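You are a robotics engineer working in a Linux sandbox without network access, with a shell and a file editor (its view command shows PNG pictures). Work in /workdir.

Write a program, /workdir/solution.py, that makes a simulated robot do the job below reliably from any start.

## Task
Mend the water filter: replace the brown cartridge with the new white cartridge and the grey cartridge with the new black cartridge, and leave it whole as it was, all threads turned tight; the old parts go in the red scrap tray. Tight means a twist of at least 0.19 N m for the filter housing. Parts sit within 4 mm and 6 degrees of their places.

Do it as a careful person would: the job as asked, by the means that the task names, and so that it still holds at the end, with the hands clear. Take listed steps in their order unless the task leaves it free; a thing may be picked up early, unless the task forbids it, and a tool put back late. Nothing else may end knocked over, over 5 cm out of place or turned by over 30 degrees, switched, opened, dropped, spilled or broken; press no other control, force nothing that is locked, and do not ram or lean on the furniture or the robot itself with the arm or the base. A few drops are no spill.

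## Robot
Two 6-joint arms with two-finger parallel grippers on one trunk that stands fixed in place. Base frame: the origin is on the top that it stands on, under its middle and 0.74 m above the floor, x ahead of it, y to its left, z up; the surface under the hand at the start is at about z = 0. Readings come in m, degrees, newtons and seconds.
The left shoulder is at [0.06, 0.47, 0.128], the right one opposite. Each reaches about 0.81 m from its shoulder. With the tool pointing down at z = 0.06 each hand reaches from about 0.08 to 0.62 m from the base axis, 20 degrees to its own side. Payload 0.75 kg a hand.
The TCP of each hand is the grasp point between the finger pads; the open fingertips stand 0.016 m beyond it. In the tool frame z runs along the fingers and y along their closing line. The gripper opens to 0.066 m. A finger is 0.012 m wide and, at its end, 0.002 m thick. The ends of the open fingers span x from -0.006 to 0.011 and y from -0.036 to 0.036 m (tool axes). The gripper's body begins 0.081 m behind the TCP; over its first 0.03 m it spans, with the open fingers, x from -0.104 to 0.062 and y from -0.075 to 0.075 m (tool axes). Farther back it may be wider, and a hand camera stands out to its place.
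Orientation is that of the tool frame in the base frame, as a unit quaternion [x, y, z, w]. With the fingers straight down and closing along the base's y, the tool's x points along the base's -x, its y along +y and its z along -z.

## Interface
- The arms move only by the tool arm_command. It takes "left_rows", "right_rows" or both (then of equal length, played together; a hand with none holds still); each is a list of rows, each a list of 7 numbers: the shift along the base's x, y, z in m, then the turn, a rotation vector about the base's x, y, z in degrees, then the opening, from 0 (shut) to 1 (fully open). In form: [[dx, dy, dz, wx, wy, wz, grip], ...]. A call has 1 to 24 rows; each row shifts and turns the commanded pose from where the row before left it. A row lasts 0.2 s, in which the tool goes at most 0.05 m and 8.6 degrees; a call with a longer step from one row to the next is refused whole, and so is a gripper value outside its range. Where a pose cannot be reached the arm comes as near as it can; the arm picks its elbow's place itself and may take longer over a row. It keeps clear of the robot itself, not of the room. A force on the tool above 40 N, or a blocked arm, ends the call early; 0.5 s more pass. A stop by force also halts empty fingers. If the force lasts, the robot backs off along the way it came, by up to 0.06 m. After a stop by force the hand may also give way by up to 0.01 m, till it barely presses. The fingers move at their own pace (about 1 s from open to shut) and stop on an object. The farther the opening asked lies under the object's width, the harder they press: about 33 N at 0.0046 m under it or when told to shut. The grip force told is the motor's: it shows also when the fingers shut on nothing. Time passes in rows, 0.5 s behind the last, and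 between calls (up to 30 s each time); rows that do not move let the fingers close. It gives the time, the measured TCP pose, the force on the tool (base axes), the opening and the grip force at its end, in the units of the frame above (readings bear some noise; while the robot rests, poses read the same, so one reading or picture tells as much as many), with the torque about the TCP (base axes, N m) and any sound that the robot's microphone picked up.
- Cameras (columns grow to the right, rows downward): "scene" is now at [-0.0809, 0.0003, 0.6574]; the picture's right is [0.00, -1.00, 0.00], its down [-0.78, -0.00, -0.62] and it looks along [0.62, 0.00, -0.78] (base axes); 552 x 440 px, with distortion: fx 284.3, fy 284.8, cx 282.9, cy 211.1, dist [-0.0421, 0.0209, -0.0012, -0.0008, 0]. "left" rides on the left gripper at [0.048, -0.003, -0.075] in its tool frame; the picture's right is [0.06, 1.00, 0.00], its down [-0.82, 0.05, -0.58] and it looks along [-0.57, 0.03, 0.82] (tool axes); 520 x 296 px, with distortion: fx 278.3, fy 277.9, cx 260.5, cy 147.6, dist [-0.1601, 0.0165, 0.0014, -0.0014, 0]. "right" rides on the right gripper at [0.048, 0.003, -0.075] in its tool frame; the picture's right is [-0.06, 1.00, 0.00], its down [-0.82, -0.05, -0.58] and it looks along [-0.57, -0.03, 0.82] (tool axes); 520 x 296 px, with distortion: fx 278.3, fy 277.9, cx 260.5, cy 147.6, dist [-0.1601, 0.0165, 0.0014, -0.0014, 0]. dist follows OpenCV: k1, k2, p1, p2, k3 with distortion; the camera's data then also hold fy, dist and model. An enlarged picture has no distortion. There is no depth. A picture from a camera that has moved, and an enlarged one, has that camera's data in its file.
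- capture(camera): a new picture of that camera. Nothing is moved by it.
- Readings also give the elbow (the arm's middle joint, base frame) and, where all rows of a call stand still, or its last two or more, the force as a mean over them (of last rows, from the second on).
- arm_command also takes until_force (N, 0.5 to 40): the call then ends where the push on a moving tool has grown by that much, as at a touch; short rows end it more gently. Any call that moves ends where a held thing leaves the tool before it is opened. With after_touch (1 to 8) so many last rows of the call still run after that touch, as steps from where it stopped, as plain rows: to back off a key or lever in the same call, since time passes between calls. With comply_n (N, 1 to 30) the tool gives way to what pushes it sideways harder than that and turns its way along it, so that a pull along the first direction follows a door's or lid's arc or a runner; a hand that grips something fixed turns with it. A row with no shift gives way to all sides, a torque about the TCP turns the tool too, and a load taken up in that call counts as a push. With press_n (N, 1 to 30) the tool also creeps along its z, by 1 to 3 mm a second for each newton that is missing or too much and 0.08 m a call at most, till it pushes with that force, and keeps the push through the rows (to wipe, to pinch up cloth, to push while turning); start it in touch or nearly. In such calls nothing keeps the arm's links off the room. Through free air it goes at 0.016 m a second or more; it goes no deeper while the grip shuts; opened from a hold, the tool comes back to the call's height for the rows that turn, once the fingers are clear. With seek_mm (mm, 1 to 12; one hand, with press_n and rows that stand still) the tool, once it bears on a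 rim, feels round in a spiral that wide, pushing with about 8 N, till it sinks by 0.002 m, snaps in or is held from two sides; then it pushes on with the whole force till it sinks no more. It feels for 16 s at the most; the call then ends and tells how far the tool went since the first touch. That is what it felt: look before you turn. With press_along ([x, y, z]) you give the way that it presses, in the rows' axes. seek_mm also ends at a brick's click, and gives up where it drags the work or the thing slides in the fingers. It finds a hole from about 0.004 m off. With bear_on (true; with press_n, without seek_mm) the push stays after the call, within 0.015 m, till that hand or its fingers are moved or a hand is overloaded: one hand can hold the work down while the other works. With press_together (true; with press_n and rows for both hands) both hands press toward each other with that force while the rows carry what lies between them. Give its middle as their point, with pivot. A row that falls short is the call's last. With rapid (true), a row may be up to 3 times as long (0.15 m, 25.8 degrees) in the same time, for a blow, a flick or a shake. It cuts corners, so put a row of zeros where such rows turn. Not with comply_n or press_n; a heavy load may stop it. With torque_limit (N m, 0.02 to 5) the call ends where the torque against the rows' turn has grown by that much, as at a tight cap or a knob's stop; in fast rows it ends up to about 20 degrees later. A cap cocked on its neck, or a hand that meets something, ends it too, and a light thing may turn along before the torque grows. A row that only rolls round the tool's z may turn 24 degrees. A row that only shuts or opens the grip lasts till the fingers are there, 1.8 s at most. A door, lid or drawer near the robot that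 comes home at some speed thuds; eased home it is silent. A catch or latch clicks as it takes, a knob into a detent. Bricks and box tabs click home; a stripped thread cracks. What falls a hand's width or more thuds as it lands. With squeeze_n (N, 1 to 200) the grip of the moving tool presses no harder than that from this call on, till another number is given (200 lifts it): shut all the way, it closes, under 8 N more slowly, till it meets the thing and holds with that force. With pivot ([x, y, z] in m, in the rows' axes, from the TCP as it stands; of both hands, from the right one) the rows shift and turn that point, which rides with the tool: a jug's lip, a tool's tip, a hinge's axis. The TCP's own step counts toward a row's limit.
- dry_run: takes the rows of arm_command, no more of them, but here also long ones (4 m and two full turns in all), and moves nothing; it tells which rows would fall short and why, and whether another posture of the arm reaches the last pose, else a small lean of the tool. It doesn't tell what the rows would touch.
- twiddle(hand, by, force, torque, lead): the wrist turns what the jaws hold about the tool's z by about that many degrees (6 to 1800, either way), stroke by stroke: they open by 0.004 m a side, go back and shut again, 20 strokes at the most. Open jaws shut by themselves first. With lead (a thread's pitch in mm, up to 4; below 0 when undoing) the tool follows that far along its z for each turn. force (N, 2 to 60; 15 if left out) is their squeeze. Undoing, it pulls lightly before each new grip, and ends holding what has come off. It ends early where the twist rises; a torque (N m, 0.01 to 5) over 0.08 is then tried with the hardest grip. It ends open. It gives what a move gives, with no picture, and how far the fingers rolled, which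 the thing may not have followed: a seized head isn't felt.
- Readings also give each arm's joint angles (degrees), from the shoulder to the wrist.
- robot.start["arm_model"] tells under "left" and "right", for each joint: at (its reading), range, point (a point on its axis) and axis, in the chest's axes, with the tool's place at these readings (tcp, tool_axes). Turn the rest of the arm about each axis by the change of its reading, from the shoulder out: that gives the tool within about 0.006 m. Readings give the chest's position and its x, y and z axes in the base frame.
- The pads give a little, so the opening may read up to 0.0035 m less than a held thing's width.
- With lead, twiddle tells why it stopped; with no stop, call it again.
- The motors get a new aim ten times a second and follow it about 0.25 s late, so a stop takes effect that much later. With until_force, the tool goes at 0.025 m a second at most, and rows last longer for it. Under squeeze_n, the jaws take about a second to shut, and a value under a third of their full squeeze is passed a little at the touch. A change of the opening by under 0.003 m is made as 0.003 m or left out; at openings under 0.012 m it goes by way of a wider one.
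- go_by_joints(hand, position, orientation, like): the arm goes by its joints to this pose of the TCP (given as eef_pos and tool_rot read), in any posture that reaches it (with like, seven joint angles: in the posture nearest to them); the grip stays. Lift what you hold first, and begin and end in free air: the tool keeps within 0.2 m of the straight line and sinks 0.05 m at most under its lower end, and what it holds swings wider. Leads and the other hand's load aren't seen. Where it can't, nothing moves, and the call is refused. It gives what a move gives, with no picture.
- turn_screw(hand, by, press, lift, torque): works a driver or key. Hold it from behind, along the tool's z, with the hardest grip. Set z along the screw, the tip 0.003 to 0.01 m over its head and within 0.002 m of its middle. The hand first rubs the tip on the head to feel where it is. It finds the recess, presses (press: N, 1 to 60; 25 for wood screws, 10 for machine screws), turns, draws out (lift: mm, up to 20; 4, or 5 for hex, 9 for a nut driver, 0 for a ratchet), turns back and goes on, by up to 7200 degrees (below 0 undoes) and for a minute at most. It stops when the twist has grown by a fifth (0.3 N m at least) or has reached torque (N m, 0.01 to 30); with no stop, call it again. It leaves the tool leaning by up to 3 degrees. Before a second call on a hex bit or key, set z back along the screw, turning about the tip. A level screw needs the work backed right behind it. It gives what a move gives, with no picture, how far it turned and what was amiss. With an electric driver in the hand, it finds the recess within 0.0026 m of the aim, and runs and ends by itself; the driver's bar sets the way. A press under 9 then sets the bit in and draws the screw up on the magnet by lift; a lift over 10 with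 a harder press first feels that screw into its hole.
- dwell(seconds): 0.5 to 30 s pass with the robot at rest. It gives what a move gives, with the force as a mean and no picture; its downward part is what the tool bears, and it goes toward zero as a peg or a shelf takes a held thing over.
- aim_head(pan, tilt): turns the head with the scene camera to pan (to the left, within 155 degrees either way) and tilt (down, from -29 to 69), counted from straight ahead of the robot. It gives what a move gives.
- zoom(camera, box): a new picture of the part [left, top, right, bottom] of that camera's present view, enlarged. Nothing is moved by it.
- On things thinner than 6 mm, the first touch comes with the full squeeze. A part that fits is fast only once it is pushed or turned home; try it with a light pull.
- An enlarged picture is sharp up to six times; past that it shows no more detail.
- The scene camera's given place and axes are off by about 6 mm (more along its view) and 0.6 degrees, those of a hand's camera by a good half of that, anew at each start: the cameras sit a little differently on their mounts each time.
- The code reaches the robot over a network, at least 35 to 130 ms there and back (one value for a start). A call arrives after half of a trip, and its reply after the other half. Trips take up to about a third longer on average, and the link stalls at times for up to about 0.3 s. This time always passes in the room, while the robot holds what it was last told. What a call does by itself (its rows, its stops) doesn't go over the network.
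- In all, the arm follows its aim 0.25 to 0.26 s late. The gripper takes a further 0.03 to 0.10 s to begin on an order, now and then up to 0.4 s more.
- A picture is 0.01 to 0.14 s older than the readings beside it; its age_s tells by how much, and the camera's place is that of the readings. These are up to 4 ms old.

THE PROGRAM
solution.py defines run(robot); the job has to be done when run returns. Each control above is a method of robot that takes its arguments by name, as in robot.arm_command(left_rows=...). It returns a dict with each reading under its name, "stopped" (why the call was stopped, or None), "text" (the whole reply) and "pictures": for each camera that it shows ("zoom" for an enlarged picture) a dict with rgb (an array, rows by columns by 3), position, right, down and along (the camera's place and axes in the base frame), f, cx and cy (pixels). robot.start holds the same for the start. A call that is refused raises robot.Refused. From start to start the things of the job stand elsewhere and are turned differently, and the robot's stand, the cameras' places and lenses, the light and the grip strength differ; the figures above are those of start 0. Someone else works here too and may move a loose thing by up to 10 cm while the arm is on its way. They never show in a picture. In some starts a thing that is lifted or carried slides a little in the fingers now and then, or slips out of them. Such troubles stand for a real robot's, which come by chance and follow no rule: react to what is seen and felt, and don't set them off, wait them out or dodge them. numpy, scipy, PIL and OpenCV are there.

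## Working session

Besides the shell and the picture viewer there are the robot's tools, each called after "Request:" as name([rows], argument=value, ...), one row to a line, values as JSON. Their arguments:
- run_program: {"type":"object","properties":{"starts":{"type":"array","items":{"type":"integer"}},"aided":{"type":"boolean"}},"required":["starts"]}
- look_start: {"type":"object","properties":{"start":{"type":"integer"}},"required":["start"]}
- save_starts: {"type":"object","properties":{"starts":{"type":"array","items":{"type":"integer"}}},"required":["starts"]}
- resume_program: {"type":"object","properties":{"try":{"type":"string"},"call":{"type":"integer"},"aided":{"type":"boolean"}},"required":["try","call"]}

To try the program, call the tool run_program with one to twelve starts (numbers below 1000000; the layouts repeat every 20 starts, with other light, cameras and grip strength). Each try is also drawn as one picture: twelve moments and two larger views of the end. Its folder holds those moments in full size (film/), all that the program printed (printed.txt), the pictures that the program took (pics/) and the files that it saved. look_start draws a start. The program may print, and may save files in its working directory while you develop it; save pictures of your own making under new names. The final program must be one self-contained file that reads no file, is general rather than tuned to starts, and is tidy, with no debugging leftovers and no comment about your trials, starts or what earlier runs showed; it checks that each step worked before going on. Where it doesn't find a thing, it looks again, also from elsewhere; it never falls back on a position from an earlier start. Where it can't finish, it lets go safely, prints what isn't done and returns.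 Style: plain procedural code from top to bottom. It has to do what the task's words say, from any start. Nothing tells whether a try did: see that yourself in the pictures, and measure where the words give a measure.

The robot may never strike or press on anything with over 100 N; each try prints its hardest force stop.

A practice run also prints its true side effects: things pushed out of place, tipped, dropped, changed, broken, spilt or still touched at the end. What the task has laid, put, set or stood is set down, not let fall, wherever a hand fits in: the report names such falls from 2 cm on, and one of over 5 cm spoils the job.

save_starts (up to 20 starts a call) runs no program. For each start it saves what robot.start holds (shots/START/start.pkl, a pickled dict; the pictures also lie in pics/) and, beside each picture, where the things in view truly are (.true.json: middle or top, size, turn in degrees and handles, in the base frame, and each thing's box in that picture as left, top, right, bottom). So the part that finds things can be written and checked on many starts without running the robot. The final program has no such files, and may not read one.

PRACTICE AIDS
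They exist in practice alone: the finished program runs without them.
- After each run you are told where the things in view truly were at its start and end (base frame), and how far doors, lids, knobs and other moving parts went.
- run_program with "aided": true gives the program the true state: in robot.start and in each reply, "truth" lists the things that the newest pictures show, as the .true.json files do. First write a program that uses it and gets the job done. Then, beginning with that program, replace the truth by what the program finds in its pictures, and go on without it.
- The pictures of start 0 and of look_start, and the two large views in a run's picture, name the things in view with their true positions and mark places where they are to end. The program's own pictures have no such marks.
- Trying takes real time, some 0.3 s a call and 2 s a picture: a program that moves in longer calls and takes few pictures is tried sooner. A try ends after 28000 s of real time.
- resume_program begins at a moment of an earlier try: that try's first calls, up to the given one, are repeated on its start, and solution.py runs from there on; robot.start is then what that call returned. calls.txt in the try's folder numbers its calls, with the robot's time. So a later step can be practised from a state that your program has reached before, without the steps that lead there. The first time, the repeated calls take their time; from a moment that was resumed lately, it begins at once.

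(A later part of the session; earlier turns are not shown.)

```bash
cd /workdir && ls && wc src/* && cat build.sh
```

```text
build.sh
dev
last.sh
lay.py
mk.sh
mont.py
pics
runs
shots
solution.py
src
start0
  254  1370 10535 src/a_base.py
  270  1802 13484 src/b_see.py
  175   994  7946 src/c_move.py
  151   884  6775 src/d_find.py
  429  2251 19432 src/e_job.py
 1279  7301 58172 total
#!/bin/bash
# ./build.sh [extra dev files...]  -> solution.py
cd /workdir; cat src/a_base.py src/b_see.py src/c_move.py src/d_find.py src/e_job.py "$@" > solution.py
```

```bash
cd /workdir && cat src/a_base.py
```

```text
"""Mends the water filter with two arms.

Each thing is modelled by convex pieces. Matching their outlines to the pictures finds the
things and, at the same time, shows how far the cameras and the joint readings are off. The same
pieces keep the hands and their loads clear of everything else.

Poses are 4 x 4 frames, in metres and radians. A thing's frame lies in the middle of its foot.
"""
import cv2
import numpy as np
from numpy.linalg import inv, norm
from scipy.sparse.csgraph import dijkstra
from scipy.spatial.transform import Rotation

HANDS = ('left', 'right')
UP = np.array([0.0, 0.0, 1.0])

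state = {}   # the robot, its latest readings and what has been learnt of its errors
things = {}  # name -> kind, what it is on (None while it is lost) and its pose on that


class Trouble(Exception):
    """A step did not work."""


# ------------------------------------------------------------------------------------ frames

def frame(place=(0, 0, 0), turn=(0, 0, 0)):
    result = np.eye(4)
    result[:3, :3] = cv2.Rodrigues(np.array(turn, float))[0]
    result[:3, 3] = place
    return result


def spin(degrees):
    return frame(turn=(0, 0, np.radians(degrees)))


def about(point, turn, shift=0):
    """A turn about a point, then a shift."""
    result = frame(turn=turn)
    result[:3, 3] = point - result[:3, :3] @ point + shift
    return result


def raised(pose, height):
    return frame((0, 0, height)) @ pose


def apply(pose, points):
    return np.asarray(points) @ pose[..., :3, :3].swapaxes(-1, -2) + pose[..., None, :3, 3]


def difference(start, end):
    """The shift and the rotation vector that lead from one pose to the other."""
    return end[:3, 3] - start[:3, 3], Rotation.from_matrix(end[:3, :3] @ start[:3, :3].T).as_rotvec()


def unit(vectors):
    return vectors / (norm(vectors, axis=-1, keepdims=True) + 1e-12)


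def angle(first, second):
    return np.degrees(np.arccos(np.clip((first * second).sum(-1), -1, 1)))


def grid(*values):
    return np.stack(np.meshgrid(*values, indexing='ij'), -1).reshape(-1, len(values))


def leaning(tilt):
    """A tool frame that points down, leaning by tilt degrees toward +x, and closes along y."""
    return frame(turn=(0, np.radians(180 - tilt), 0))


# ------------------------------------------------------------------------------------ shapes

FACES = np.array([(np.cos(a) * np.cos(b), np.sin(a) * np.cos(b), np.sin(b)) for a, b in
                  np.radians(grid(np.arange(0, 360, 22.5), (-60, -30, 0, 30, 60)))] + [UP, -UP])


def piece(colour, corners):
    """A convex piece; one without a colour only hides things and stands in the way."""
    corners = np.array(corners, float)
    middle = corners.mean(0)
    return {'colour': colour, 'corners': corners, 'bounds': (corners @ FACES.T).max(0),
            'middle': middle, 'radius': norm(corners - middle, axis=1).max()}


def lathe(colour, *rings, x=0.0, y=0.0):
    """A round piece through rings of (height, radius)."""
    turns = np.radians(np.arange(0, 360, 7.5))
    return piece(colour, [(x + r * np.cos(a), y + r * np.sin(a), z) for z, r in rings for a in turns])


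def slab(colour, half_x, half_y, corner, *levels):
    """A box with round corners, through levels of (height, inset)."""
    turns = np.radians(np.arange(3.75, 360, 7.5))
    way = np.stack([np.cos(turns), np.sin(turns)], -1)
    core = np.sign(way) * (half_x - corner, half_y - corner)
    return piece(colour, [(*xy, z) for z, inset in levels for xy in core + way * (corner - inset)])


def block(colour, xs, ys, zs):
    return piece(colour, grid(xs, ys, zs))


def cartridge(body, caps=None):
    ends = [lathe('hole', (z, 0.0075)) for z in (0, 0.12)]
    if caps:
        return ends + [lathe(caps, (0, 0.0215), (0.008, 0.0223)), lathe(body, (0.008, 0.022), (0.112, 0.022)),
                       lathe(caps, (0.112, 0.0223), (0.12, 0.0215))]
    return ends + [lathe(body, (0, 0.021), (0.002, 0.022), (0.118, 0.022), (0.12, 0.021))]


SOCKETS = (0.07, -0.07)
SHAPES = {
    'filter': [slab('white', 0.054, 0.13, 0.006, (0, 0), (0.027, 0), (0.03, 0.003)),
               lathe('white', (0.03, 0.011), (0.17, 0.011)), lathe('white', (0.17, 0.008), (0.18, 0.007)),
               block(None, (0.04, 0.084), (-0.123, -0.11), (0.03, 0.07)),
               block(None, (0.071, 0.085), (-0.123, -0.11), (0.07, 0.2)),
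               block(None, (0.071, 0.085), (-0.195, -0.11), (0.18, 0.224))]
    + [lathe('blue', (0.0303, 0.0376), (0.036, 0.0376), y=y) for y in SOCKETS]
    + [lathe('white', (0.036, 0.034), (0.06, 0.034), y=y) for y in SOCKETS],
    'cover': [slab('white', 0.049, 0.119, 0.012, (0, 0), (0.049, 0), (0.0525, 0.0015), (0.054, 0.005)),
              slab('blue', 0.008, 0.04, 0.003, (0.054, 0), (0.069, 0), (0.0711, 0.0009), (0.072, 0.003))],
    'housing': [lathe('blue', (0, 0.039), (0.0175, 0.039), (0.026, 0.03)), lathe(None, (0.026, 0.03), (0.1006, 0.03)),
                lathe('blue', (0.1006, 0.0302), (0.1117, 0.0302), (0.116, 0.027)),
                lathe('blue', (0.116, 0.0201), (0.134, 0.0201))],
    'white': cartridge('white'),
    'black': cartridge(None, 'green'),
    'brown': cartridge('brown'),
    'grey': cartridge('grey'),
    'tray': [block('red', (x * 0.078, x * 0.085), (-0.097, 0.097), (0, 0.04)) for x in (-1, 1)]
    + [block('red', (-0.082, 0.082), (y * 0.093, y * 0.1), (0, 0.04)) for y in (-1, 1)]
    + [block('red', (-0.078, 0.078), (-0.093, 0.093), (0, 0.004))],
    'leaflet': [piece('white', [(x, y, z) for x, z in ((-0.0965, 0), (0.056, 0.265)) for y in (-0.21, 0.21)]),
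                block('white', (-0.09, 0.0965), (-0.21, 0.21), (0, 0.002))],
    'fingers': [piece('black', [(x, side * y, z) for z, xs, ys in ((0.016, (-0.006, 0.004), (0.033, 0.035)),
                                                                     (-0.012, (-0.0105, 0.013), (0.033, 0.046)))
                                for x in xs for y in ys]) for side in (-1, 1)],
    'robot': [lathe(None, (0, 0.05), (0.6, 0.05), x=-0.01)]
    + [lathe(None, (0, r), (z, r), x=0.06, y=y) for r, z in ((0.115, 0.04), (0.07, 0.16)) for y in (-0.47, 0.47)],
}
CARTRIDGES = ('white', 'black', 'brown', 'grey')
WIDTH = {'cover': 0.0155, 'housing': 0.039, **dict.fromkeys(CARTRIDGES, 0.0445)}  # where it is held
PINCH = {'cover': 0.065, 'housing': 0.1275, **dict.fromkeys(CARTRIDGES, 0.102)}   # how high it is held

COVER_SEAT = 0.14      # heights of the feet of the parts on the filter
CARTRIDGE_SEAT = 0.036
HOUSING_TIGHT = 0.048
HOUSING_LOOSE = 0.057
THREAD_PITCH = 0.003
TRAY_FLOOR = 0.004


def distance(part, points):
    return (points @ FACES.T - part['bounds']).max(-1)


def skin(kind):
    """Points spread over the surface of a thing."""
    points = []
    for part in SHAPES[kind]:
        low, high = part['corners'].min(0), part['corners'].max(0)
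        inner = grid(*[np.linspace(a, b, 2 + int((b - a) / 0.016)) for a, b in zip(low, high)])
        points += [part['corners'][::3], inner[abs(distance(part, inner) + 0.002) < 0.0035]]
    points = np.vstack(points)
    return points[np.unique(np.round(points / 0.012), axis=0, return_index=True)[1]]


SKIN = {kind: skin(kind) for kind in WIDTH}


# ------------------------------------------------------------------- the arms and their errors

UPPER_ARM, FOREARM, WRIST_TO_TCP = 0.306, 0.3, 0.2

# One vector holds all that is estimated. Its last three parts are taken anew for each look.
MOUNT = {'scene': slice(0, 6), 'left': slice(6, 12), 'right': slice(12, 18)}  # camera on its mount
OFFSETS = {'left': slice(18, 24), 'right': slice(24, 30)}                     # joint readings
FILTER = slice(30, 33)                                                        # x, y and heading
SLACK = {'left': slice(33, 39), 'right': slice(39, 45)}                       # play of the tool
MOVE = slice(45, 51)                                                          # the thing looked at
LASTING = 33
FIRST_DOUBT = np.r_[[0.005] * 3, [0.008] * 3, ([0.005] * 3 + [0.007] * 3) * 2,
                    [0.015, 0.01, 0.01, 0.04, 0.04, 0.05] * 2, 0.05, 0.05, 0.2]
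DRIFT = np.r_[[0.0] * 18, [0.0004, 0.0004, 0.0004, 0.001, 0.001, 0.001] * 2, [0.0] * 3]
SLACK_DOUBT = np.array(([0.0005] * 3 + [0.003] * 3) * 2)


def joints(hand, tools):
    """A point on each of the six joint axes and their directions, for one tool frame or many."""
    along = tools[..., :3, 2]
    wrist = tools[..., :3, 3] - WRIST_TO_TCP * along
    shoulder = state['shoulder'][hand] + 0 * wrist
    span = norm(wrist - shoulder, axis=-1, keepdims=True)
    line = (wrist - shoulder) / span
    side = unit(np.cross(UP, line))
    cosine = np.clip((UPPER_ARM ** 2 + span ** 2 - FOREARM ** 2) / (2 * UPPER_ARM * span), -1, 1)
    elbow = shoulder + UPPER_ARM * (cosine * line + np.sqrt(1 - cosine ** 2) * np.cross(line, side))
    fore = unit(wrist - elbow)
    return ([shoulder, shoulder, elbow, wrist, wrist, wrist],
            [UP, side, side, fore, unit(np.cross(fore, along)), along])


def skewed(pose, axes, offsets):
    """The tool frame after each joint has turned on by its offset."""
    for point, axis, offset in reversed(list(zip(*axes, offsets))):
        pose = about(point, axis * offset) @ pose
    return pose


def reading(hand, reply=None):
    reply = reply or state['reply']
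    return frame(reply[hand + '_eef_pos'], Rotation.from_quat(reply[hand + '_tool_rot']).as_rotvec())


def arms_now():
    return {hand: (reading(hand), joints(hand, reading(hand))) for hand in HANDS}


def anchor(on, errors=None, arms=None):
    """The true frame of what a thing is on: the table, the filter or a hand."""
    errors = state['errors'] if errors is None else errors
    if on in HANDS:
        told, axes = arms[on] if arms else (reading(on), joints(on, reading(on)))
        return skewed(told, axes, errors[OFFSETS[on]]) @ frame(*errors[SLACK[on]].reshape(2, 3))
    if on == 'table':
        return np.eye(4)
    x, y, heading = errors[FILTER]
    return frame((x, y, 0), (0, 0, heading))


def place_of(name):
    return anchor(things[name]['on']) @ things[name]['pose']


def note(name, on, place):
    """Records that a thing is on something, at this place in the room."""
    things[name].update(on=on, pose=inv(anchor(on)) @ place)


def ask(control, **arguments):
    robot = state['robot']
    try:
        reply = getattr(robot, control)(**arguments)
    except robot.Refused as refusal:
        raise Trouble(f'{control} was refused: {refusal}')
    if 'left_eef_pos' in reply:
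        state['reply'] = reply
    return reply
```

```bash
cd /workdir && cat src/b_see.py
```

```text
# ------------------------------------------------------------------------------------ seeing

# How far a thing may be from its recorded pose (shift, turn), by what it is on. A part is on
# 'filter' when it is fast there, and in 'socket' while it is loose.
PLAY = {'table': (0.03, 0.03, 0.0007, 0.005, 0.005, 0.3),
        'socket': (0.003, 0.003, 0.01, 0.03, 0.03, 0.1),
        **dict.fromkeys(HANDS, (0.005, 0.0015, 0.006, 0.03, 0.15, 0.04))}


def as_view(camera, picture):
    told = np.eye(4)
    told[:3] = np.column_stack([picture[key] for key in ('right', 'down', 'along', 'position')])
    return {'camera': camera, 'told': told, 'arms': arms_now(), 'rgb': picture['rgb'].astype(np.float32),
            'f': np.array([picture['f'], picture.get('fy', picture['f'])]),
            'centre': np.array([picture['cx'], picture['cy']]), 'dist': picture.get('dist', [0] * 5)}


def take(camera):
    state['views'][camera] = as_view(camera, ask('capture', camera=camera)['pictures'][camera])
    return state['views'][camera]


def enlarge(camera, point, half):
    """A picture of the surroundings of a point, half metres wide to each side."""
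    view = state['views'][camera]
    seen = apply(inv(eye(view)), [point])
    size = np.array(view['rgb'].shape[1::-1], float)
    reach = size * min(half * view['f'][0] / seen[0, 2] / size[0], 0.5)
    middle = np.clip(pixels(view, seen)[0], reach, size - reach)
    box = [float(v) for v in np.r_[middle - reach, middle + reach]]
    return as_view(camera, ask('zoom', camera=camera, box=box)['pictures']['zoom'])


def eye(view, errors=None):
    """The true frame of the camera."""
    errors = state['errors'] if errors is None else errors
    camera, told = view['camera'], view['told']
    if camera in HANDS:
        told = anchor(camera, errors, view['arms']) @ inv(view['arms'][camera][0]) @ told
    return told @ frame(*errors[MOUNT[camera]].reshape(2, 3))


def pixels(view, points):
    """Where points, given in the camera's frame, lie in the picture."""
    x, y = np.clip(points[:, :2] / np.maximum(points[:, 2:], 1e-3), -1.4, 1.4).T
    k1, k2, p1, p2, _ = view['dist']
    r2 = x * x + y * y
    bend = 1 + k1 * r2 + k2 * r2 * r2
    bent = [x * bend + 2 * p1 * x * y + p2 * (r2 + 2 * x * x), y * bend + p1 * (r2 + 2 * y * y) + 2 * p2 * x * y]
    return view['centre'] + view['f'] * np.stack(bent, -1)


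def colours(view, spots):
    """The picture's colours at a table of pixel positions; NaN outside it."""
    spots = spots.astype(np.float32)
    return cv2.remap(view['rgb'], spots[..., 0], spots[..., 1], cv2.INTER_LINEAR, borderValue=(np.nan,) * 3)


def tone(rgb):
    """Redness, blueness and lightness, on a scale that the light's strength hardly changes."""
    red, green, blue = np.moveaxis(np.log(rgb + 12), -1, 0)
    return np.stack([red - green, blue - green, (red + green + blue) / 3], -1)


def is_black(rgb):
    return rgb.max(-1) < 58


def looks(rgb, colour):
    red, blue, light = np.moveaxis(tone(rgb), -1, 0)
    if colour == 'blue':
        return (blue - red > 0.85) & (blue > 0.1)
    if colour == 'green':
        return (red < -0.45) & (blue < -0.1)
    if colour == 'red':
        return red > 0.7
    if colour == 'brown':
        return (red > 0.08) & (red < 0.65) & (blue < -0.25)
    if colour in ('white', 'grey'):
        return (abs(red) < 0.22) & (abs(blue) < 0.4) & (light > (4.5 if colour == 'white' else 3.9))
    return is_black(rgb) if colour == 'black' else light < 5.0


def is_edge(inside, outside, colour):
    """Whether two colours fit the inner and the outer side of a piece's outline."""
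    step = tone(inside) - tone(outside)
    if colour == 'hole':
        return step[..., 2] < -0.35
    if colour in ('white', 'grey', 'brown'):
        weight = (1, 1, 0.5 if colour == 'brown' else 0)
        return looks(inside, colour) & (norm(step * weight, axis=-1) > 0.15)
    return looks(inside, colour) & ~looks(outside, colour) & (norm(step, axis=-1) > 0.2)


def is_hidden(inside, outside, colour):
    """Whether the picture's border or the black arm covers this bit of an outline."""
    hidden = np.isnan(inside[..., 0] + outside[..., 0])
    if colour not in ('hole', 'black'):
        hidden |= is_black(inside)
    if colour != 'green':
        hidden |= is_black(outside)
    return hidden


def outline(view, seen_at, wanted):
    """Points along the outlines of the wanted things, where nothing else covers them.

    seen_at gives the pose of each thing in the camera's frame. The result lists, for each piece,
    the thing, the colour, the points in the camera's frame and the outward normals in the picture.
    """
    solids = []
    for name, pose in seen_at.items():
        for part in SHAPES[things[name]['kind']]:
            corners = apply(pose, part['corners'])
            if corners[:, 2].min() > 0.02:
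                flat = corners[:, :2] / corners[:, 2:] * view['f'][0]
                order = cv2.convexHull(flat.astype(np.float32), returnPoints=False)[:, 0]
                sides = np.roll(flat[order], -1, 0) - flat[order]
                solids.append((name, part, corners[order], flat[order], sides, unit(sides[:, ::-1] * (1, -1))))
    result = []
    for name, part, corners, hull, sides, normals in solids:
        if name not in wanted or not part['colour']:
            continue
        ends = np.r_[0, np.cumsum(norm(sides, axis=1))]
        count = int(np.clip(ends[-1] / 3, 10, 120))
        along = (np.arange(count) + 0.5) * ends[-1] / count
        side = np.searchsorted(ends, along) - 1
        share = ((along - ends[side]) / np.diff(ends)[side])[:, None]
        points = corners[side] * (1 - share) + np.roll(corners, -1, 0)[side] * share
        flat = points[:, :2] / points[:, 2:] * view['f'][0]
        free = norm(points[:, :2], axis=1) < 1.2 * points[:, 2]
        for other, cover, _, rim, _, outward in solids:
            if rim is hull or (rim.min(0) > flat.max(0) + 3).any() or (rim.max(0) < flat.min(0) - 3).any():
                continue
            overlap = (flat @ outward.T - (rim * outward).sum(1)).max(1) < 3
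            if cover['colour'] != part['colour'] or part['colour'] == 'hole':
                back = inv(seen_at[other])
                slope = points @ back[:3, :3].T @ FACES.T
                entry = (cover['bounds'] - FACES @ back[:3, 3]) / np.minimum(slope, -1e-9)
                overlap &= np.where(slope < 0, entry, 0).max(1) < 1 - 0.002 / norm(points, axis=1)
            free &= ~overlap
        if free.any():
            result.append((name, part['colour'], points[free], normals[side][free]))
    return result


def shift_scores(view, rims, shifts):
    """How well an outline fits the picture, for each of many shifts (in pixels)."""
    found = visible = total = 0
    for _, colour, points, normals in rims:
        width = np.clip((0.003 if colour == 'hole' else 0.005) * view['f'][0] / points[:, 2:], 1.5, 6)
        spots = pixels(view, points) + shifts[:, None]
        inside, outside = colours(view, spots - normals * width), colours(view, spots + normals * width)
        shown = ~is_hidden(inside, outside, colour)
        found = found + (is_edge(inside, outside, colour) & shown).sum(1)
        visible, total = visible + shown.sum(1), total + len(points)
    return found / (0.6 * visible + 0.4 * total + 1e-9) + np.zeros(len(shifts))


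def find_edges(view, spots, normals, colour, reach):
    """Looks along each normal for the edge: how far out it lies, whether found, whether visible."""
    steps = np.arange(-reach - 4, reach + 5.0)
    strip = colours(view, spots[:, None] + steps[:, None] * normals[:, None])
    inside, outside = (strip[:, 1:-7] + strip[:, 2:-6]) / 2, (strip[:, 6:-2] + strip[:, 7:-1]) / 2
    hidden = is_hidden(inside, outside, colour)
    sharpness = norm((tone(strip[:, 3:-5]) - tone(strip[:, 5:-3])) * (1, 1, 0.5), axis=-1)
    score = np.where(is_edge(inside, outside, colour) & ~hidden, sharpness * np.exp(-(steps[4:-4] / reach) ** 2), 0)
    row, best = np.arange(len(spots)), np.nan_to_num(score).argmax(1)
    for _ in range(2):
        low, rise = outside[row, best] ** 2, inside[row, best] ** 2 - outside[row, best] ** 2
        window = strip[row[:, None], best[:, None] + np.arange(1, 8)] ** 2 - low[:, None]
        filled = np.clip((window * rise[:, None]).sum(-1) / ((rise * rise).sum(-1)[:, None] + 1e-6), 0, 1)
        offset = steps[best + 4] - 3.5 + filled.sum(1)
        best = np.clip(np.round(np.nan_to_num(offset)).astype(int) + reach, 0, 2 * reach)
    found = (np.nan_to_num(score).max(1) > 0) & np.isfinite(offset)
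    return offset, found, found | ~hidden[:, reach]


def seen_poses(view, errors, names, loose):
    """The poses of things in the camera's frame, with the loose one moved as estimated."""
    back = inv(eye(view, errors))
    anchors = {on: back @ anchor(on, errors, view['arms']) for on in {things[name]['on'] for name in names}}
    poses = {}
    for name in names:
        on, pose = things[name]['on'], things[name]['pose']
        poses[name] = anchors[on] @ (moved(name, errors) if name == loose else pose)
    return poses


def moved(name, errors):
    pose = things[name]['pose']
    shift, turn = errors[MOVE].reshape(2, 3)
    return about(np.zeros(3) if things[name]['on'] in HANDS else pose[:3, 3], turn, shift) @ pose


def mark_edges(view, errors, wanted, loose, width, search):
    """Pairs the outlines' points with the edges in the picture, within width metres of them.

    With search (metres), the outline that is in doubt is first slid over the picture.
    """
    poses = seen_poses(view, errors, [name for name in things if things[name]['on']], loose)
    rims = outline(view, poses, wanted)
    slid = [rim for rim in rims if loose in (None, rim[0])]
    shift = np.zeros(2)
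    if search and slid:
        scale = view['f'][0] / np.mean([rim[2][:, 2].mean() for rim in slid])
        steps = np.linspace(-search, search, 2 * int(search / min(0.004, 5 / scale)) + 1)
        shifts = grid(steps, steps)
        scores = shift_scores(view, slid, shifts * scale) - 0.1 * norm(shifts, axis=1) / search
        shift = shifts[scores.argmax()] * scale
    marks = []
    for name, colour, points, normals in rims:
        scale = view['f'][0] / points[:, 2].mean()
        spots = pixels(view, points) + shift * (loose in (None, name))
        offset, found, visible = find_edges(view, spots, normals, colour, int(np.clip(width * scale, 3, 16)))
        marks.append({'name': name, 'points': apply(inv(poses[name]), points)[found], 'normals': normals[found],
                      'edges': (spots + offset[:, None] * normals)[found], 'visible': visible.sum(),
                      'all': len(points), 'noise': np.hypot(0.5, 0.0003 * scale), 'scale': scale})
    return marks


def misses(views, marks, errors, loose):
    """How far each marked point lies from its edge, in units of its noise."""
    result = [np.zeros(0)]
    for view, view_marks in zip(views, marks):
        poses = seen_poses(view, errors, {mark['name'] for mark in view_marks}, loose)
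        for mark in view_marks:
            gap = pixels(view, apply(poses[mark['name']], mark['points'])) - mark['edges']
            result.append((gap * mark['normals']).sum(1) / mark['noise'])
    return np.concatenate(result)


def fit(views, name, search=0.0):
    """Matches a thing, and the filter with it, to pictures taken at one moment.

    If the thing is there, its pose and the robot's errors are brought up to date. Gives 'seen',
    'gone' or, where too little of it would show, 'hidden'.
    """
    firm = [other for other in things if things[other]['on'] == 'filter']
    loose = None if name in firm or name == 'fingers' else name
    judged = firm if name in firm else [name]
    play = PLAY[things[name]['on']] if loose else [1.0] * 6
    doubt = np.diag(np.r_[DRIFT, SLACK_DOUBT, play] ** 2)
    doubt[:LASTING, :LASTING] += state['doubt']
    errors, weight_before = state['errors'].copy(), inv(doubt)
    for width, slide in ((0.007, search), (0.005, 0), (0.003, 0), (0.0015, 0)):
        marks = [mark_edges(view, errors, firm + [name], loose, width, slide) for view in views]
        for tolerance in (1e3 if slide else 4, width / 0.001, width / 0.0015):
            miss = misses(views, marks, errors, loose)
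            slopes = np.stack([misses(views, marks, errors + 1e-5 * one, loose) - miss
                               for one in np.eye(len(errors))], 1) / 1e-5
            trust = 0.15 / (1 + (miss / tolerance) ** 2)
            weight = weight_before + slopes.T @ (slopes * trust[:, None])
            errors -= np.linalg.solve(weight, slopes.T @ (trust * miss) + weight_before @ (errors - state['errors']))
    marks = [[mark for mark in view_marks if mark['name'] in judged] for view_marks in marks]
    matched = (abs(misses(views, marks, errors, loose)) < (5 if name in ('tray', 'leaflet') else 2)).sum()
    visible, whole = [sum(mark[key] for view_marks in marks for mark in view_marks) for key in ('visible', 'all')]
    change = (errors - state['errors'])[:LASTING]
    surprise = change @ weight_before[:LASTING, :LASTING] @ change
    if visible < max(12, 0.2 * whole):
        return 'hidden'
    if matched < 0.5 * visible or surprise > 60:
        return 'gone'
    if loose:
        things[name]['pose'] = moved(name, errors)
    state['errors'][:LASTING] = errors[:LASTING]
    state['doubt'] = inv(weight)[:LASTING, :LASTING]
    return 'seen'
```

```bash
cd /workdir && cat src/c_move.py
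```

```text
# ------------------------------------------------------------------------------------ moving

HOME = {hand: frame((0.28, y, 0.33)) @ leaning(0) for hand, y in zip(HANDS, (0.5, -0.5))}


def load_of(hand):
    return next((name for name in things if things[name]['on'] == hand), None)


def gaps(points, skip=()):
    """The distance from each point to the nearest thing that is not held, up to 0.1 m."""
    gap = np.full(len(points), 0.1)
    for name, thing in things.items():
        if name not in skip and thing['on'] and thing['on'] not in HANDS:
            local = apply(inv(place_of(name)), points)
            for part in SHAPES[thing['kind']]:
                near = np.flatnonzero(norm(local - part['middle'], axis=1) - part['radius'] < gap)
                gap[near] = np.minimum(gap[near], distance(part, local[near]))
    return gap


def hand_points(opening):
    """Points on the fingers and on the gripper's body, in the tool's frame."""
    sections = ((0.016, 0.007, 0.003), (0.002, 0.011, 0.009), (-0.014, 0.016, 0.016), (-0.03, 0.021, 0.022),
                (-0.046, 0.026, 0.028), (-0.062, 0.03, 0.034))
    fingers = [(x * half, side * (opening / 2 + out * thick), z) for z, half, thick in sections
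               for x, out, side in grid((-1, 0, 1), (0, 1), (-1, 1))]
    body = grid(np.linspace(-0.104, 0.062, 9), np.linspace(-0.075, 0.075, 7), [-0.081])
    return np.vstack([fingers, body, grid((-0.13, 0.065), (-0.025, 0.025), (-0.11, -0.15)), [(0.055, 0, -0.066)]])


def room(hand, tools, opening, load=None, skip=()):
    """For each tool frame, the least gap of hand, forearm and load to the things and the table."""
    points = hand_points(opening) if load is None else np.vstack([hand_points(opening), load])
    elbow, wrist = joints(hand, tools)[0][2:4]
    forearm = wrist[:, None] + np.linspace(0, 1, 7)[:, None] * (elbow - wrist)[:, None]
    points = np.concatenate([apply(tools, points), forearm], 1)
    gap = np.minimum(gaps(points.reshape(-1, 3), skip).reshape(points.shape[:2]), points[..., 2])
    gap[:, -7:] -= 0.045
    return gap.min(1)


def strain(hand, tools):
    """How awkward each tool frame is for the arm; infinite where it cannot be reached."""
    points, axes = joints(hand, tools)
    span = norm(points[3] - points[0], axis=-1)
    pitch, swing, roll = angle(axes[3], axes[5]), angle(axes[1], axes[4]), angle(axes[4], tools[..., :3, 1])
    reached = (span > 0.2) & (span < 0.595) & (pitch > 20) & (pitch < 121) & (swing < 80) & (roll < 165)
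    cost = (np.maximum(span - 0.54, 0) / 0.035) ** 2 + (roll / 130) ** 2 + (np.maximum(50 - pitch, 0) / 20) ** 2
    return np.where(reached, cost, np.inf)


def crowding(gap):
    return np.where(gap > 0.004, (np.maximum(0.025 - gap, 0) / 0.01) ** 2, np.inf)


def send(hand, rows, expected=(), **options):
    """Plays rows of shift and turn. Gives True if they ended early for an expected reason."""
    rows = [[float(v) for v in (*shift, *np.degrees(turn), state['grip'][hand])] for shift, turn in rows]
    for first in range(0, len(rows), 24):
        stopped = ask('arm_command', **{hand + '_rows': rows[first:first + 24]}, **options)['stopped']
        if stopped and any(words in stopped for words in expected):
            return True
        if stopped:
            raise Trouble(stopped)
    return False


def move(hand, poses, step=0.03, turn_step=7.0, **options):
    """Moves the tool through true poses, at most step metres and turn_step degrees a row."""
    rows, last = [], reading(hand)
    for pose in poses:
        aim = skewed(pose, joints(hand, pose), -state['errors'][OFFSETS[hand]])
        shift, turn = difference(last, aim)
        count = int(max(norm(shift) / step, np.degrees(norm(turn)) / turn_step)) + 1
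        rows += [(shift / count, turn / count)] * count
        last = aim
    return send(hand, rows, **options)


def settle(hand, pose, within=0.0015, **options):
    """Moves to a pose and works off what the soft joints leave over."""
    move(hand, [pose], **options)
    for _ in range(6):
        shift, turn = difference(anchor(hand), pose)
        if norm(shift) < within and norm(turn) < within / 0.12:
            return
        send(hand, [(np.clip(0.8 * shift, -0.02, 0.02), np.clip(0.8 * turn, -0.07, 0.07))])


def set_fingers(hand, opening):
    state['grip'][hand] = min(opening / 0.066, 1.0)
    send(hand, [(np.zeros(3), np.zeros(3))])


def between(start, end):
    shift, turn = difference(start, end)
    count = int(max(norm(shift) / 0.015, norm(turn) / 0.1)) + 2
    return np.array([about(start[:3, 3], turn * share, shift * share) @ start for share in np.linspace(0, 1, count)])


def route(hand, goal):
    """The poses of a short way to the goal that keeps the hand and its load clear."""
    start, name = anchor(hand), load_of(hand)
    load = apply(things[name]['pose'], SKIN[things[name]['kind']]) if name else None
    opening = state['reply'][hand + '_opening']
    ends, random = np.array([start, goal]), np.random.default_rng(0)
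    end_gaps = room(hand, ends, opening, load)

    def is_clear(tools, margin):
        away = norm(tools[:, None, :3, 3] - ends[:, :3, 3], axis=-1)
        needed = np.minimum(margin, (end_gaps - 0.003 + 0.15 * away).min(1))
        fine = np.isfinite(strain(hand, tools)) | (away[:, 0] < 0.02)
        fine[fine] = room(hand, tools[fine], opening, load) >= needed[fine]
        return fine

    if is_clear(between(start, goal), 0.03).all():
        return [goal]
    nodes = [raised(end, height) for end in ends for height in (0.02, 0.05, 0.09, 0.14)]
    for end in ends[random.integers(0, 2, 500)]:
        place = end[:3, 3] + random.normal(0, 0.1, 3) + random.uniform() * (ends[:, :3, 3].mean(0) - end[:3, 3])
        outward = place - state['shoulder'][hand]
        turn = np.degrees(np.arctan2(outward[1], outward[0]) - np.arctan2(-end[0, 1], end[1, 1]))
        node = spin(turn + random.uniform(-40, 40) if random.uniform() < 0.5 else 0) @ end
        node[:3, 3] = place
        nodes.append(node)
    nodes = np.array(nodes)
    nodes = np.concatenate([ends, nodes[is_clear(nodes, 0.025)][:200]])
    turns = np.arccos(np.clip((np.einsum('aij,bij->ab', nodes[:, :3, :3], nodes[:, :3, :3]) - 1) / 2, -1, 1))
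    for margin in (0.025, 0.012):
        lengths = norm(nodes[:, None, :3, 3] - nodes[:, :3, 3], axis=-1) + 0.08 * turns + 0.04
        proven = set()
        for _ in range(500):
            before = dijkstra(lengths, indices=0, return_predecessors=True)[1]
            if before[1] < 0:
                break
            way = [1]
            while way[0]:
                way.insert(0, before[way[0]])
            for a, b in zip(way, way[1:]):
                if (a, b) not in proven and not is_clear(between(nodes[a], nodes[b]), margin).all():
                    lengths[a, b] = lengths[b, a] = 0
                    break
                proven.add((a, b))
            else:
                return nodes[way[1:]]
    raise Trouble(f'the {hand} hand finds no clear way')


def travel(hand, goal, within=0.005):
    for pose in route(hand, goal):
        settle(hand, pose, within)


def go_home(hand):
    if norm(reading(hand)[:3, 3] - HOME[hand][:3, 3]) > 0.04:
        travel(hand, HOME[hand], 0.02)
    if state['grip'][hand] < 1:
        set_fingers(hand, 0.066)


def lower(hand, pose):
    """Goes down toward a pose in small steps till the load bears. Gives the height left over."""
    heights, asked = [], []
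    for _ in range(40):
        shift, turn = difference(anchor(hand), pose)
        heights.append(-shift[2])
        if len(asked) >= 3 and sum(asked[-3:]) - (heights[-4] - heights[-1]) > 0.0065 or heights[-1] < -0.02:
            break
        asked.append(np.clip(heights[-1] / 3, 0.003, 0.008))
        gain = 0.6 if len(heights) < 2 or heights[-2] - heights[-1] > 0.0015 else 0
        send(hand, [(np.r_[gain * shift[:2], -asked[-1]], gain * turn)])
    return heights[-1]
```

```bash
cd /workdir && cat src/d_find.py
```

```text
# ----------------------------------------------------------------------------- finding things

TABLE = ((-0.1, 0.72), (-0.72, 0.72))  # the stretch in x and y that is searched


def rest_poses(kind, lying):
    """The ways in which a thing can rest on the table."""
    if not lying:
        headings = {'cover': range(0, 180, 6), 'tray': range(0, 180, 8), 'leaflet': range(-30, 31, 4)}
        return [spin(heading) for heading in headings.get(kind, [0])]
    if kind in CARTRIDGES:
        return [spin(heading) @ frame((-0.06, 0, 0.022), (0, np.pi / 2, 0)) for heading in range(0, 180, 10)]
    if kind == 'housing':
        return [spin(heading) @ frame((-0.067, 0, 0.0405), (0, np.pi / 2 + 0.094, 0)) for heading in range(0, 360, 10)]
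    return []


def candidates(view, name, rests, stretch):
    """The few poses on the table at which a thing's outline fits a picture best."""
    back, tile, found = inv(eye(view)), 0.06, []
    offsets = grid(*[(np.arange(10) - 4.5) * tile / 10] * 2, [0])
    for middle in grid(*[np.arange(low + tile / 2, high + tile / 2, tile) for low, high in stretch], [0]):
        height = UP * (rests[0][2, 3] or np.mean([part['middle'][2] for part in SHAPES[things[name]['kind']]]))
        seen = apply(back, np.vstack([middle, middle + offsets]) + height)
        spots = pixels(view, seen)
        if seen[0, 2] < 0.05 or (abs(spots[0] - view['centre']) > view['centre'] + 20).any():
            continue
        for rest in rests:
            pose = frame(middle) @ rest
            scores = shift_scores(view, outline(view, {name: back @ pose}, [name]), spots[1:] - spots[0])
            found.append((scores.max(), middle + offsets[scores.argmax()] + height, rest))
    best = []
    for score, middle, rest in sorted(found, key=lambda entry: -entry[0]):
        if score < 0.3 or len(best) == 5:
            break
        if all(norm(middle - other) > 0.03 for other, _ in best) and gaps(middle[None], [name, 'tray'])[0] > 0.005:
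            best.append((middle, frame(middle * (1, 1, 0)) @ rest))
    return [pose for _, pose in best]


def try_pose(view, name, on, place):
    """Whether a closer look finds the thing at this place; if so, it is recorded there."""
    before = dict(things[name])
    note(name, on, place)
    parts = SHAPES[things[name]['kind']]
    corners = apply(place, np.vstack([part['corners'] for part in parts]))
    half = 0.03 + 1.3 * norm(corners - corners.mean(0), axis=1).max()
    if fit([enlarge(view['camera'], corners.mean(0), half)], name, 0.012) == 'seen':
        return True
    things[name] = before
    return False


def search(view, name):
    """Looks for a thing all over a picture: on the table, in a seat of the filter, or fallen."""
    kind = things[name]['kind']
    for lying in (False, True):
        rests = rest_poses(kind, lying)
        for pose in candidates(view, name, rests, TABLE) if rests else []:
            if try_pose(view, name, 'table', pose):
                return True
    return False


def survey():
    """Checks in a new picture that all loose things are where they were. Gives those that are not."""
    view = take('scene')
    gone = [name for name in things if things[name]['on'] == 'table' and name != 'robot'
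            and not is_in_place(view, name)]
    for name in gone:
        things[name]['on'] = None
    for name in gone:
        search(view, name)
    return gone


def is_in_place(view, name):
    before = place_of(name)
    return fit([view], name) != 'gone' and norm(place_of(name)[:3, 3] - before[:3, 3]) < 0.02


def viewpoints(hand, target, count):
    """Well spread tool frames from which the hand's camera sees a point, clear of the fingers."""
    tools = np.array([frame((x, y, z)) @ spin(heading) @ leaning(tilt) for x, y, z, heading, tilt in
                      grid(target[0] + np.arange(-0.2, 0.11, 0.05), target[1] + np.arange(-0.2, 0.21, 0.05),
                           (0.28, 0.33), range(-150, 151, 20), (0, 15, 30))])
    seen = np.array([apply(inv(tool @ state['camera'][hand]), [target])[0] for tool in tools])
    slope = seen[:, :2] / seen[:, 2:]
    tools = tools[(abs(slope[:, 0]) < 0.25) & (slope[:, 1] > -0.35) & (slope[:, 1] < -0.05) & (strain(hand, tools) < 2)]
    tools = tools[room(hand, tools, 0.066) > 0.045]
    traits = np.hstack([tools[:, :3, 3] / 0.15, tools[:, :3, 1], tools[:, :3, 2] * 2])
    chosen = [int(strain(hand, tools).argmin())] if len(tools) else []
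    while 0 < len(chosen) < count:
        chosen.append(int(norm(traits[:, None] - traits[chosen], axis=-1).min(1).argmax()))
    return sorted(tools[chosen], key=lambda tool: tool[0, 1])


def look_from(hand, tool):
    travel(hand, tool, 0.02)
    ask('dwell', seconds=0.5)
    return take(hand)


def locate(name):
    """Makes sure that a thing's place is known, looking with the hands too if need be."""
    if things[name]['on'] or search(take('scene'), name):
        return
    for x, y in grid((0.12, -0.12), (0.1, -0.1, 0.3, -0.3)):
        target = anchor('filter')[:3, 3] + (x, y, 0.06)
        hand = 'left' if target[1] > 0 else 'right'
        found = any(search(look_from(hand, tool), name) for tool in viewpoints(hand, target, 1))
        go_home(hand)
        if found:
            return
    raise Trouble(f'the {name} is not to be found')


def find_filter():
    """Finds the filter by its cover, and then fits all of it."""
    view = take('scene')
    rests = [spin(heading) @ frame((0, 0, COVER_SEAT)) for heading in range(-36, 37, 6)]
    for pose in candidates(view, 'cover', rests, ((0.15, 0.57), (-0.36, 0.36))):
        state['errors'][FILTER] = pose[0, 3], pose[1, 3], np.arctan2(pose[1, 0], pose[0, 0])
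        for name in ('filter', 'cover', 'left housing', 'right housing'):
            things[name]['on'] = 'filter'
        if fit([enlarge('scene', pose[:3, 3] - 0.03 * UP, 0.19)], 'filter', 0.02) == 'seen':
            return
        for name in ('filter', 'cover', 'left housing', 'right housing'):
            things[name]['on'] = None
    raise Trouble('the filter is not to be found')


def find_fingers(hand):
    """Learns from the open fingertips how the hand's camera sits."""
    things['fingers'] = {'kind': 'fingers', 'on': hand, 'pose': np.eye(4)}
    take(hand)
    fit([enlarge(hand, apply(anchor(hand), [(0, 0, 0.012)])[0], 0.06)], 'fingers', 0.012)
    del things['fingers']


def calibrate(hand, count):
    """Learns the arm's errors from views of the filter."""
    tools = viewpoints(hand, anchor('filter')[:3, 3] + 0.13 * UP, count)
    seen = 0
    for tool in tools:
        seen += fit([look_from(hand, tool)], 'filter', 0.015 if seen > 1 else 0.045) == 'seen'
    go_home(hand)
    if seen < 3:
        raise Trouble(f'the {hand} hand does not make out the filter')
```

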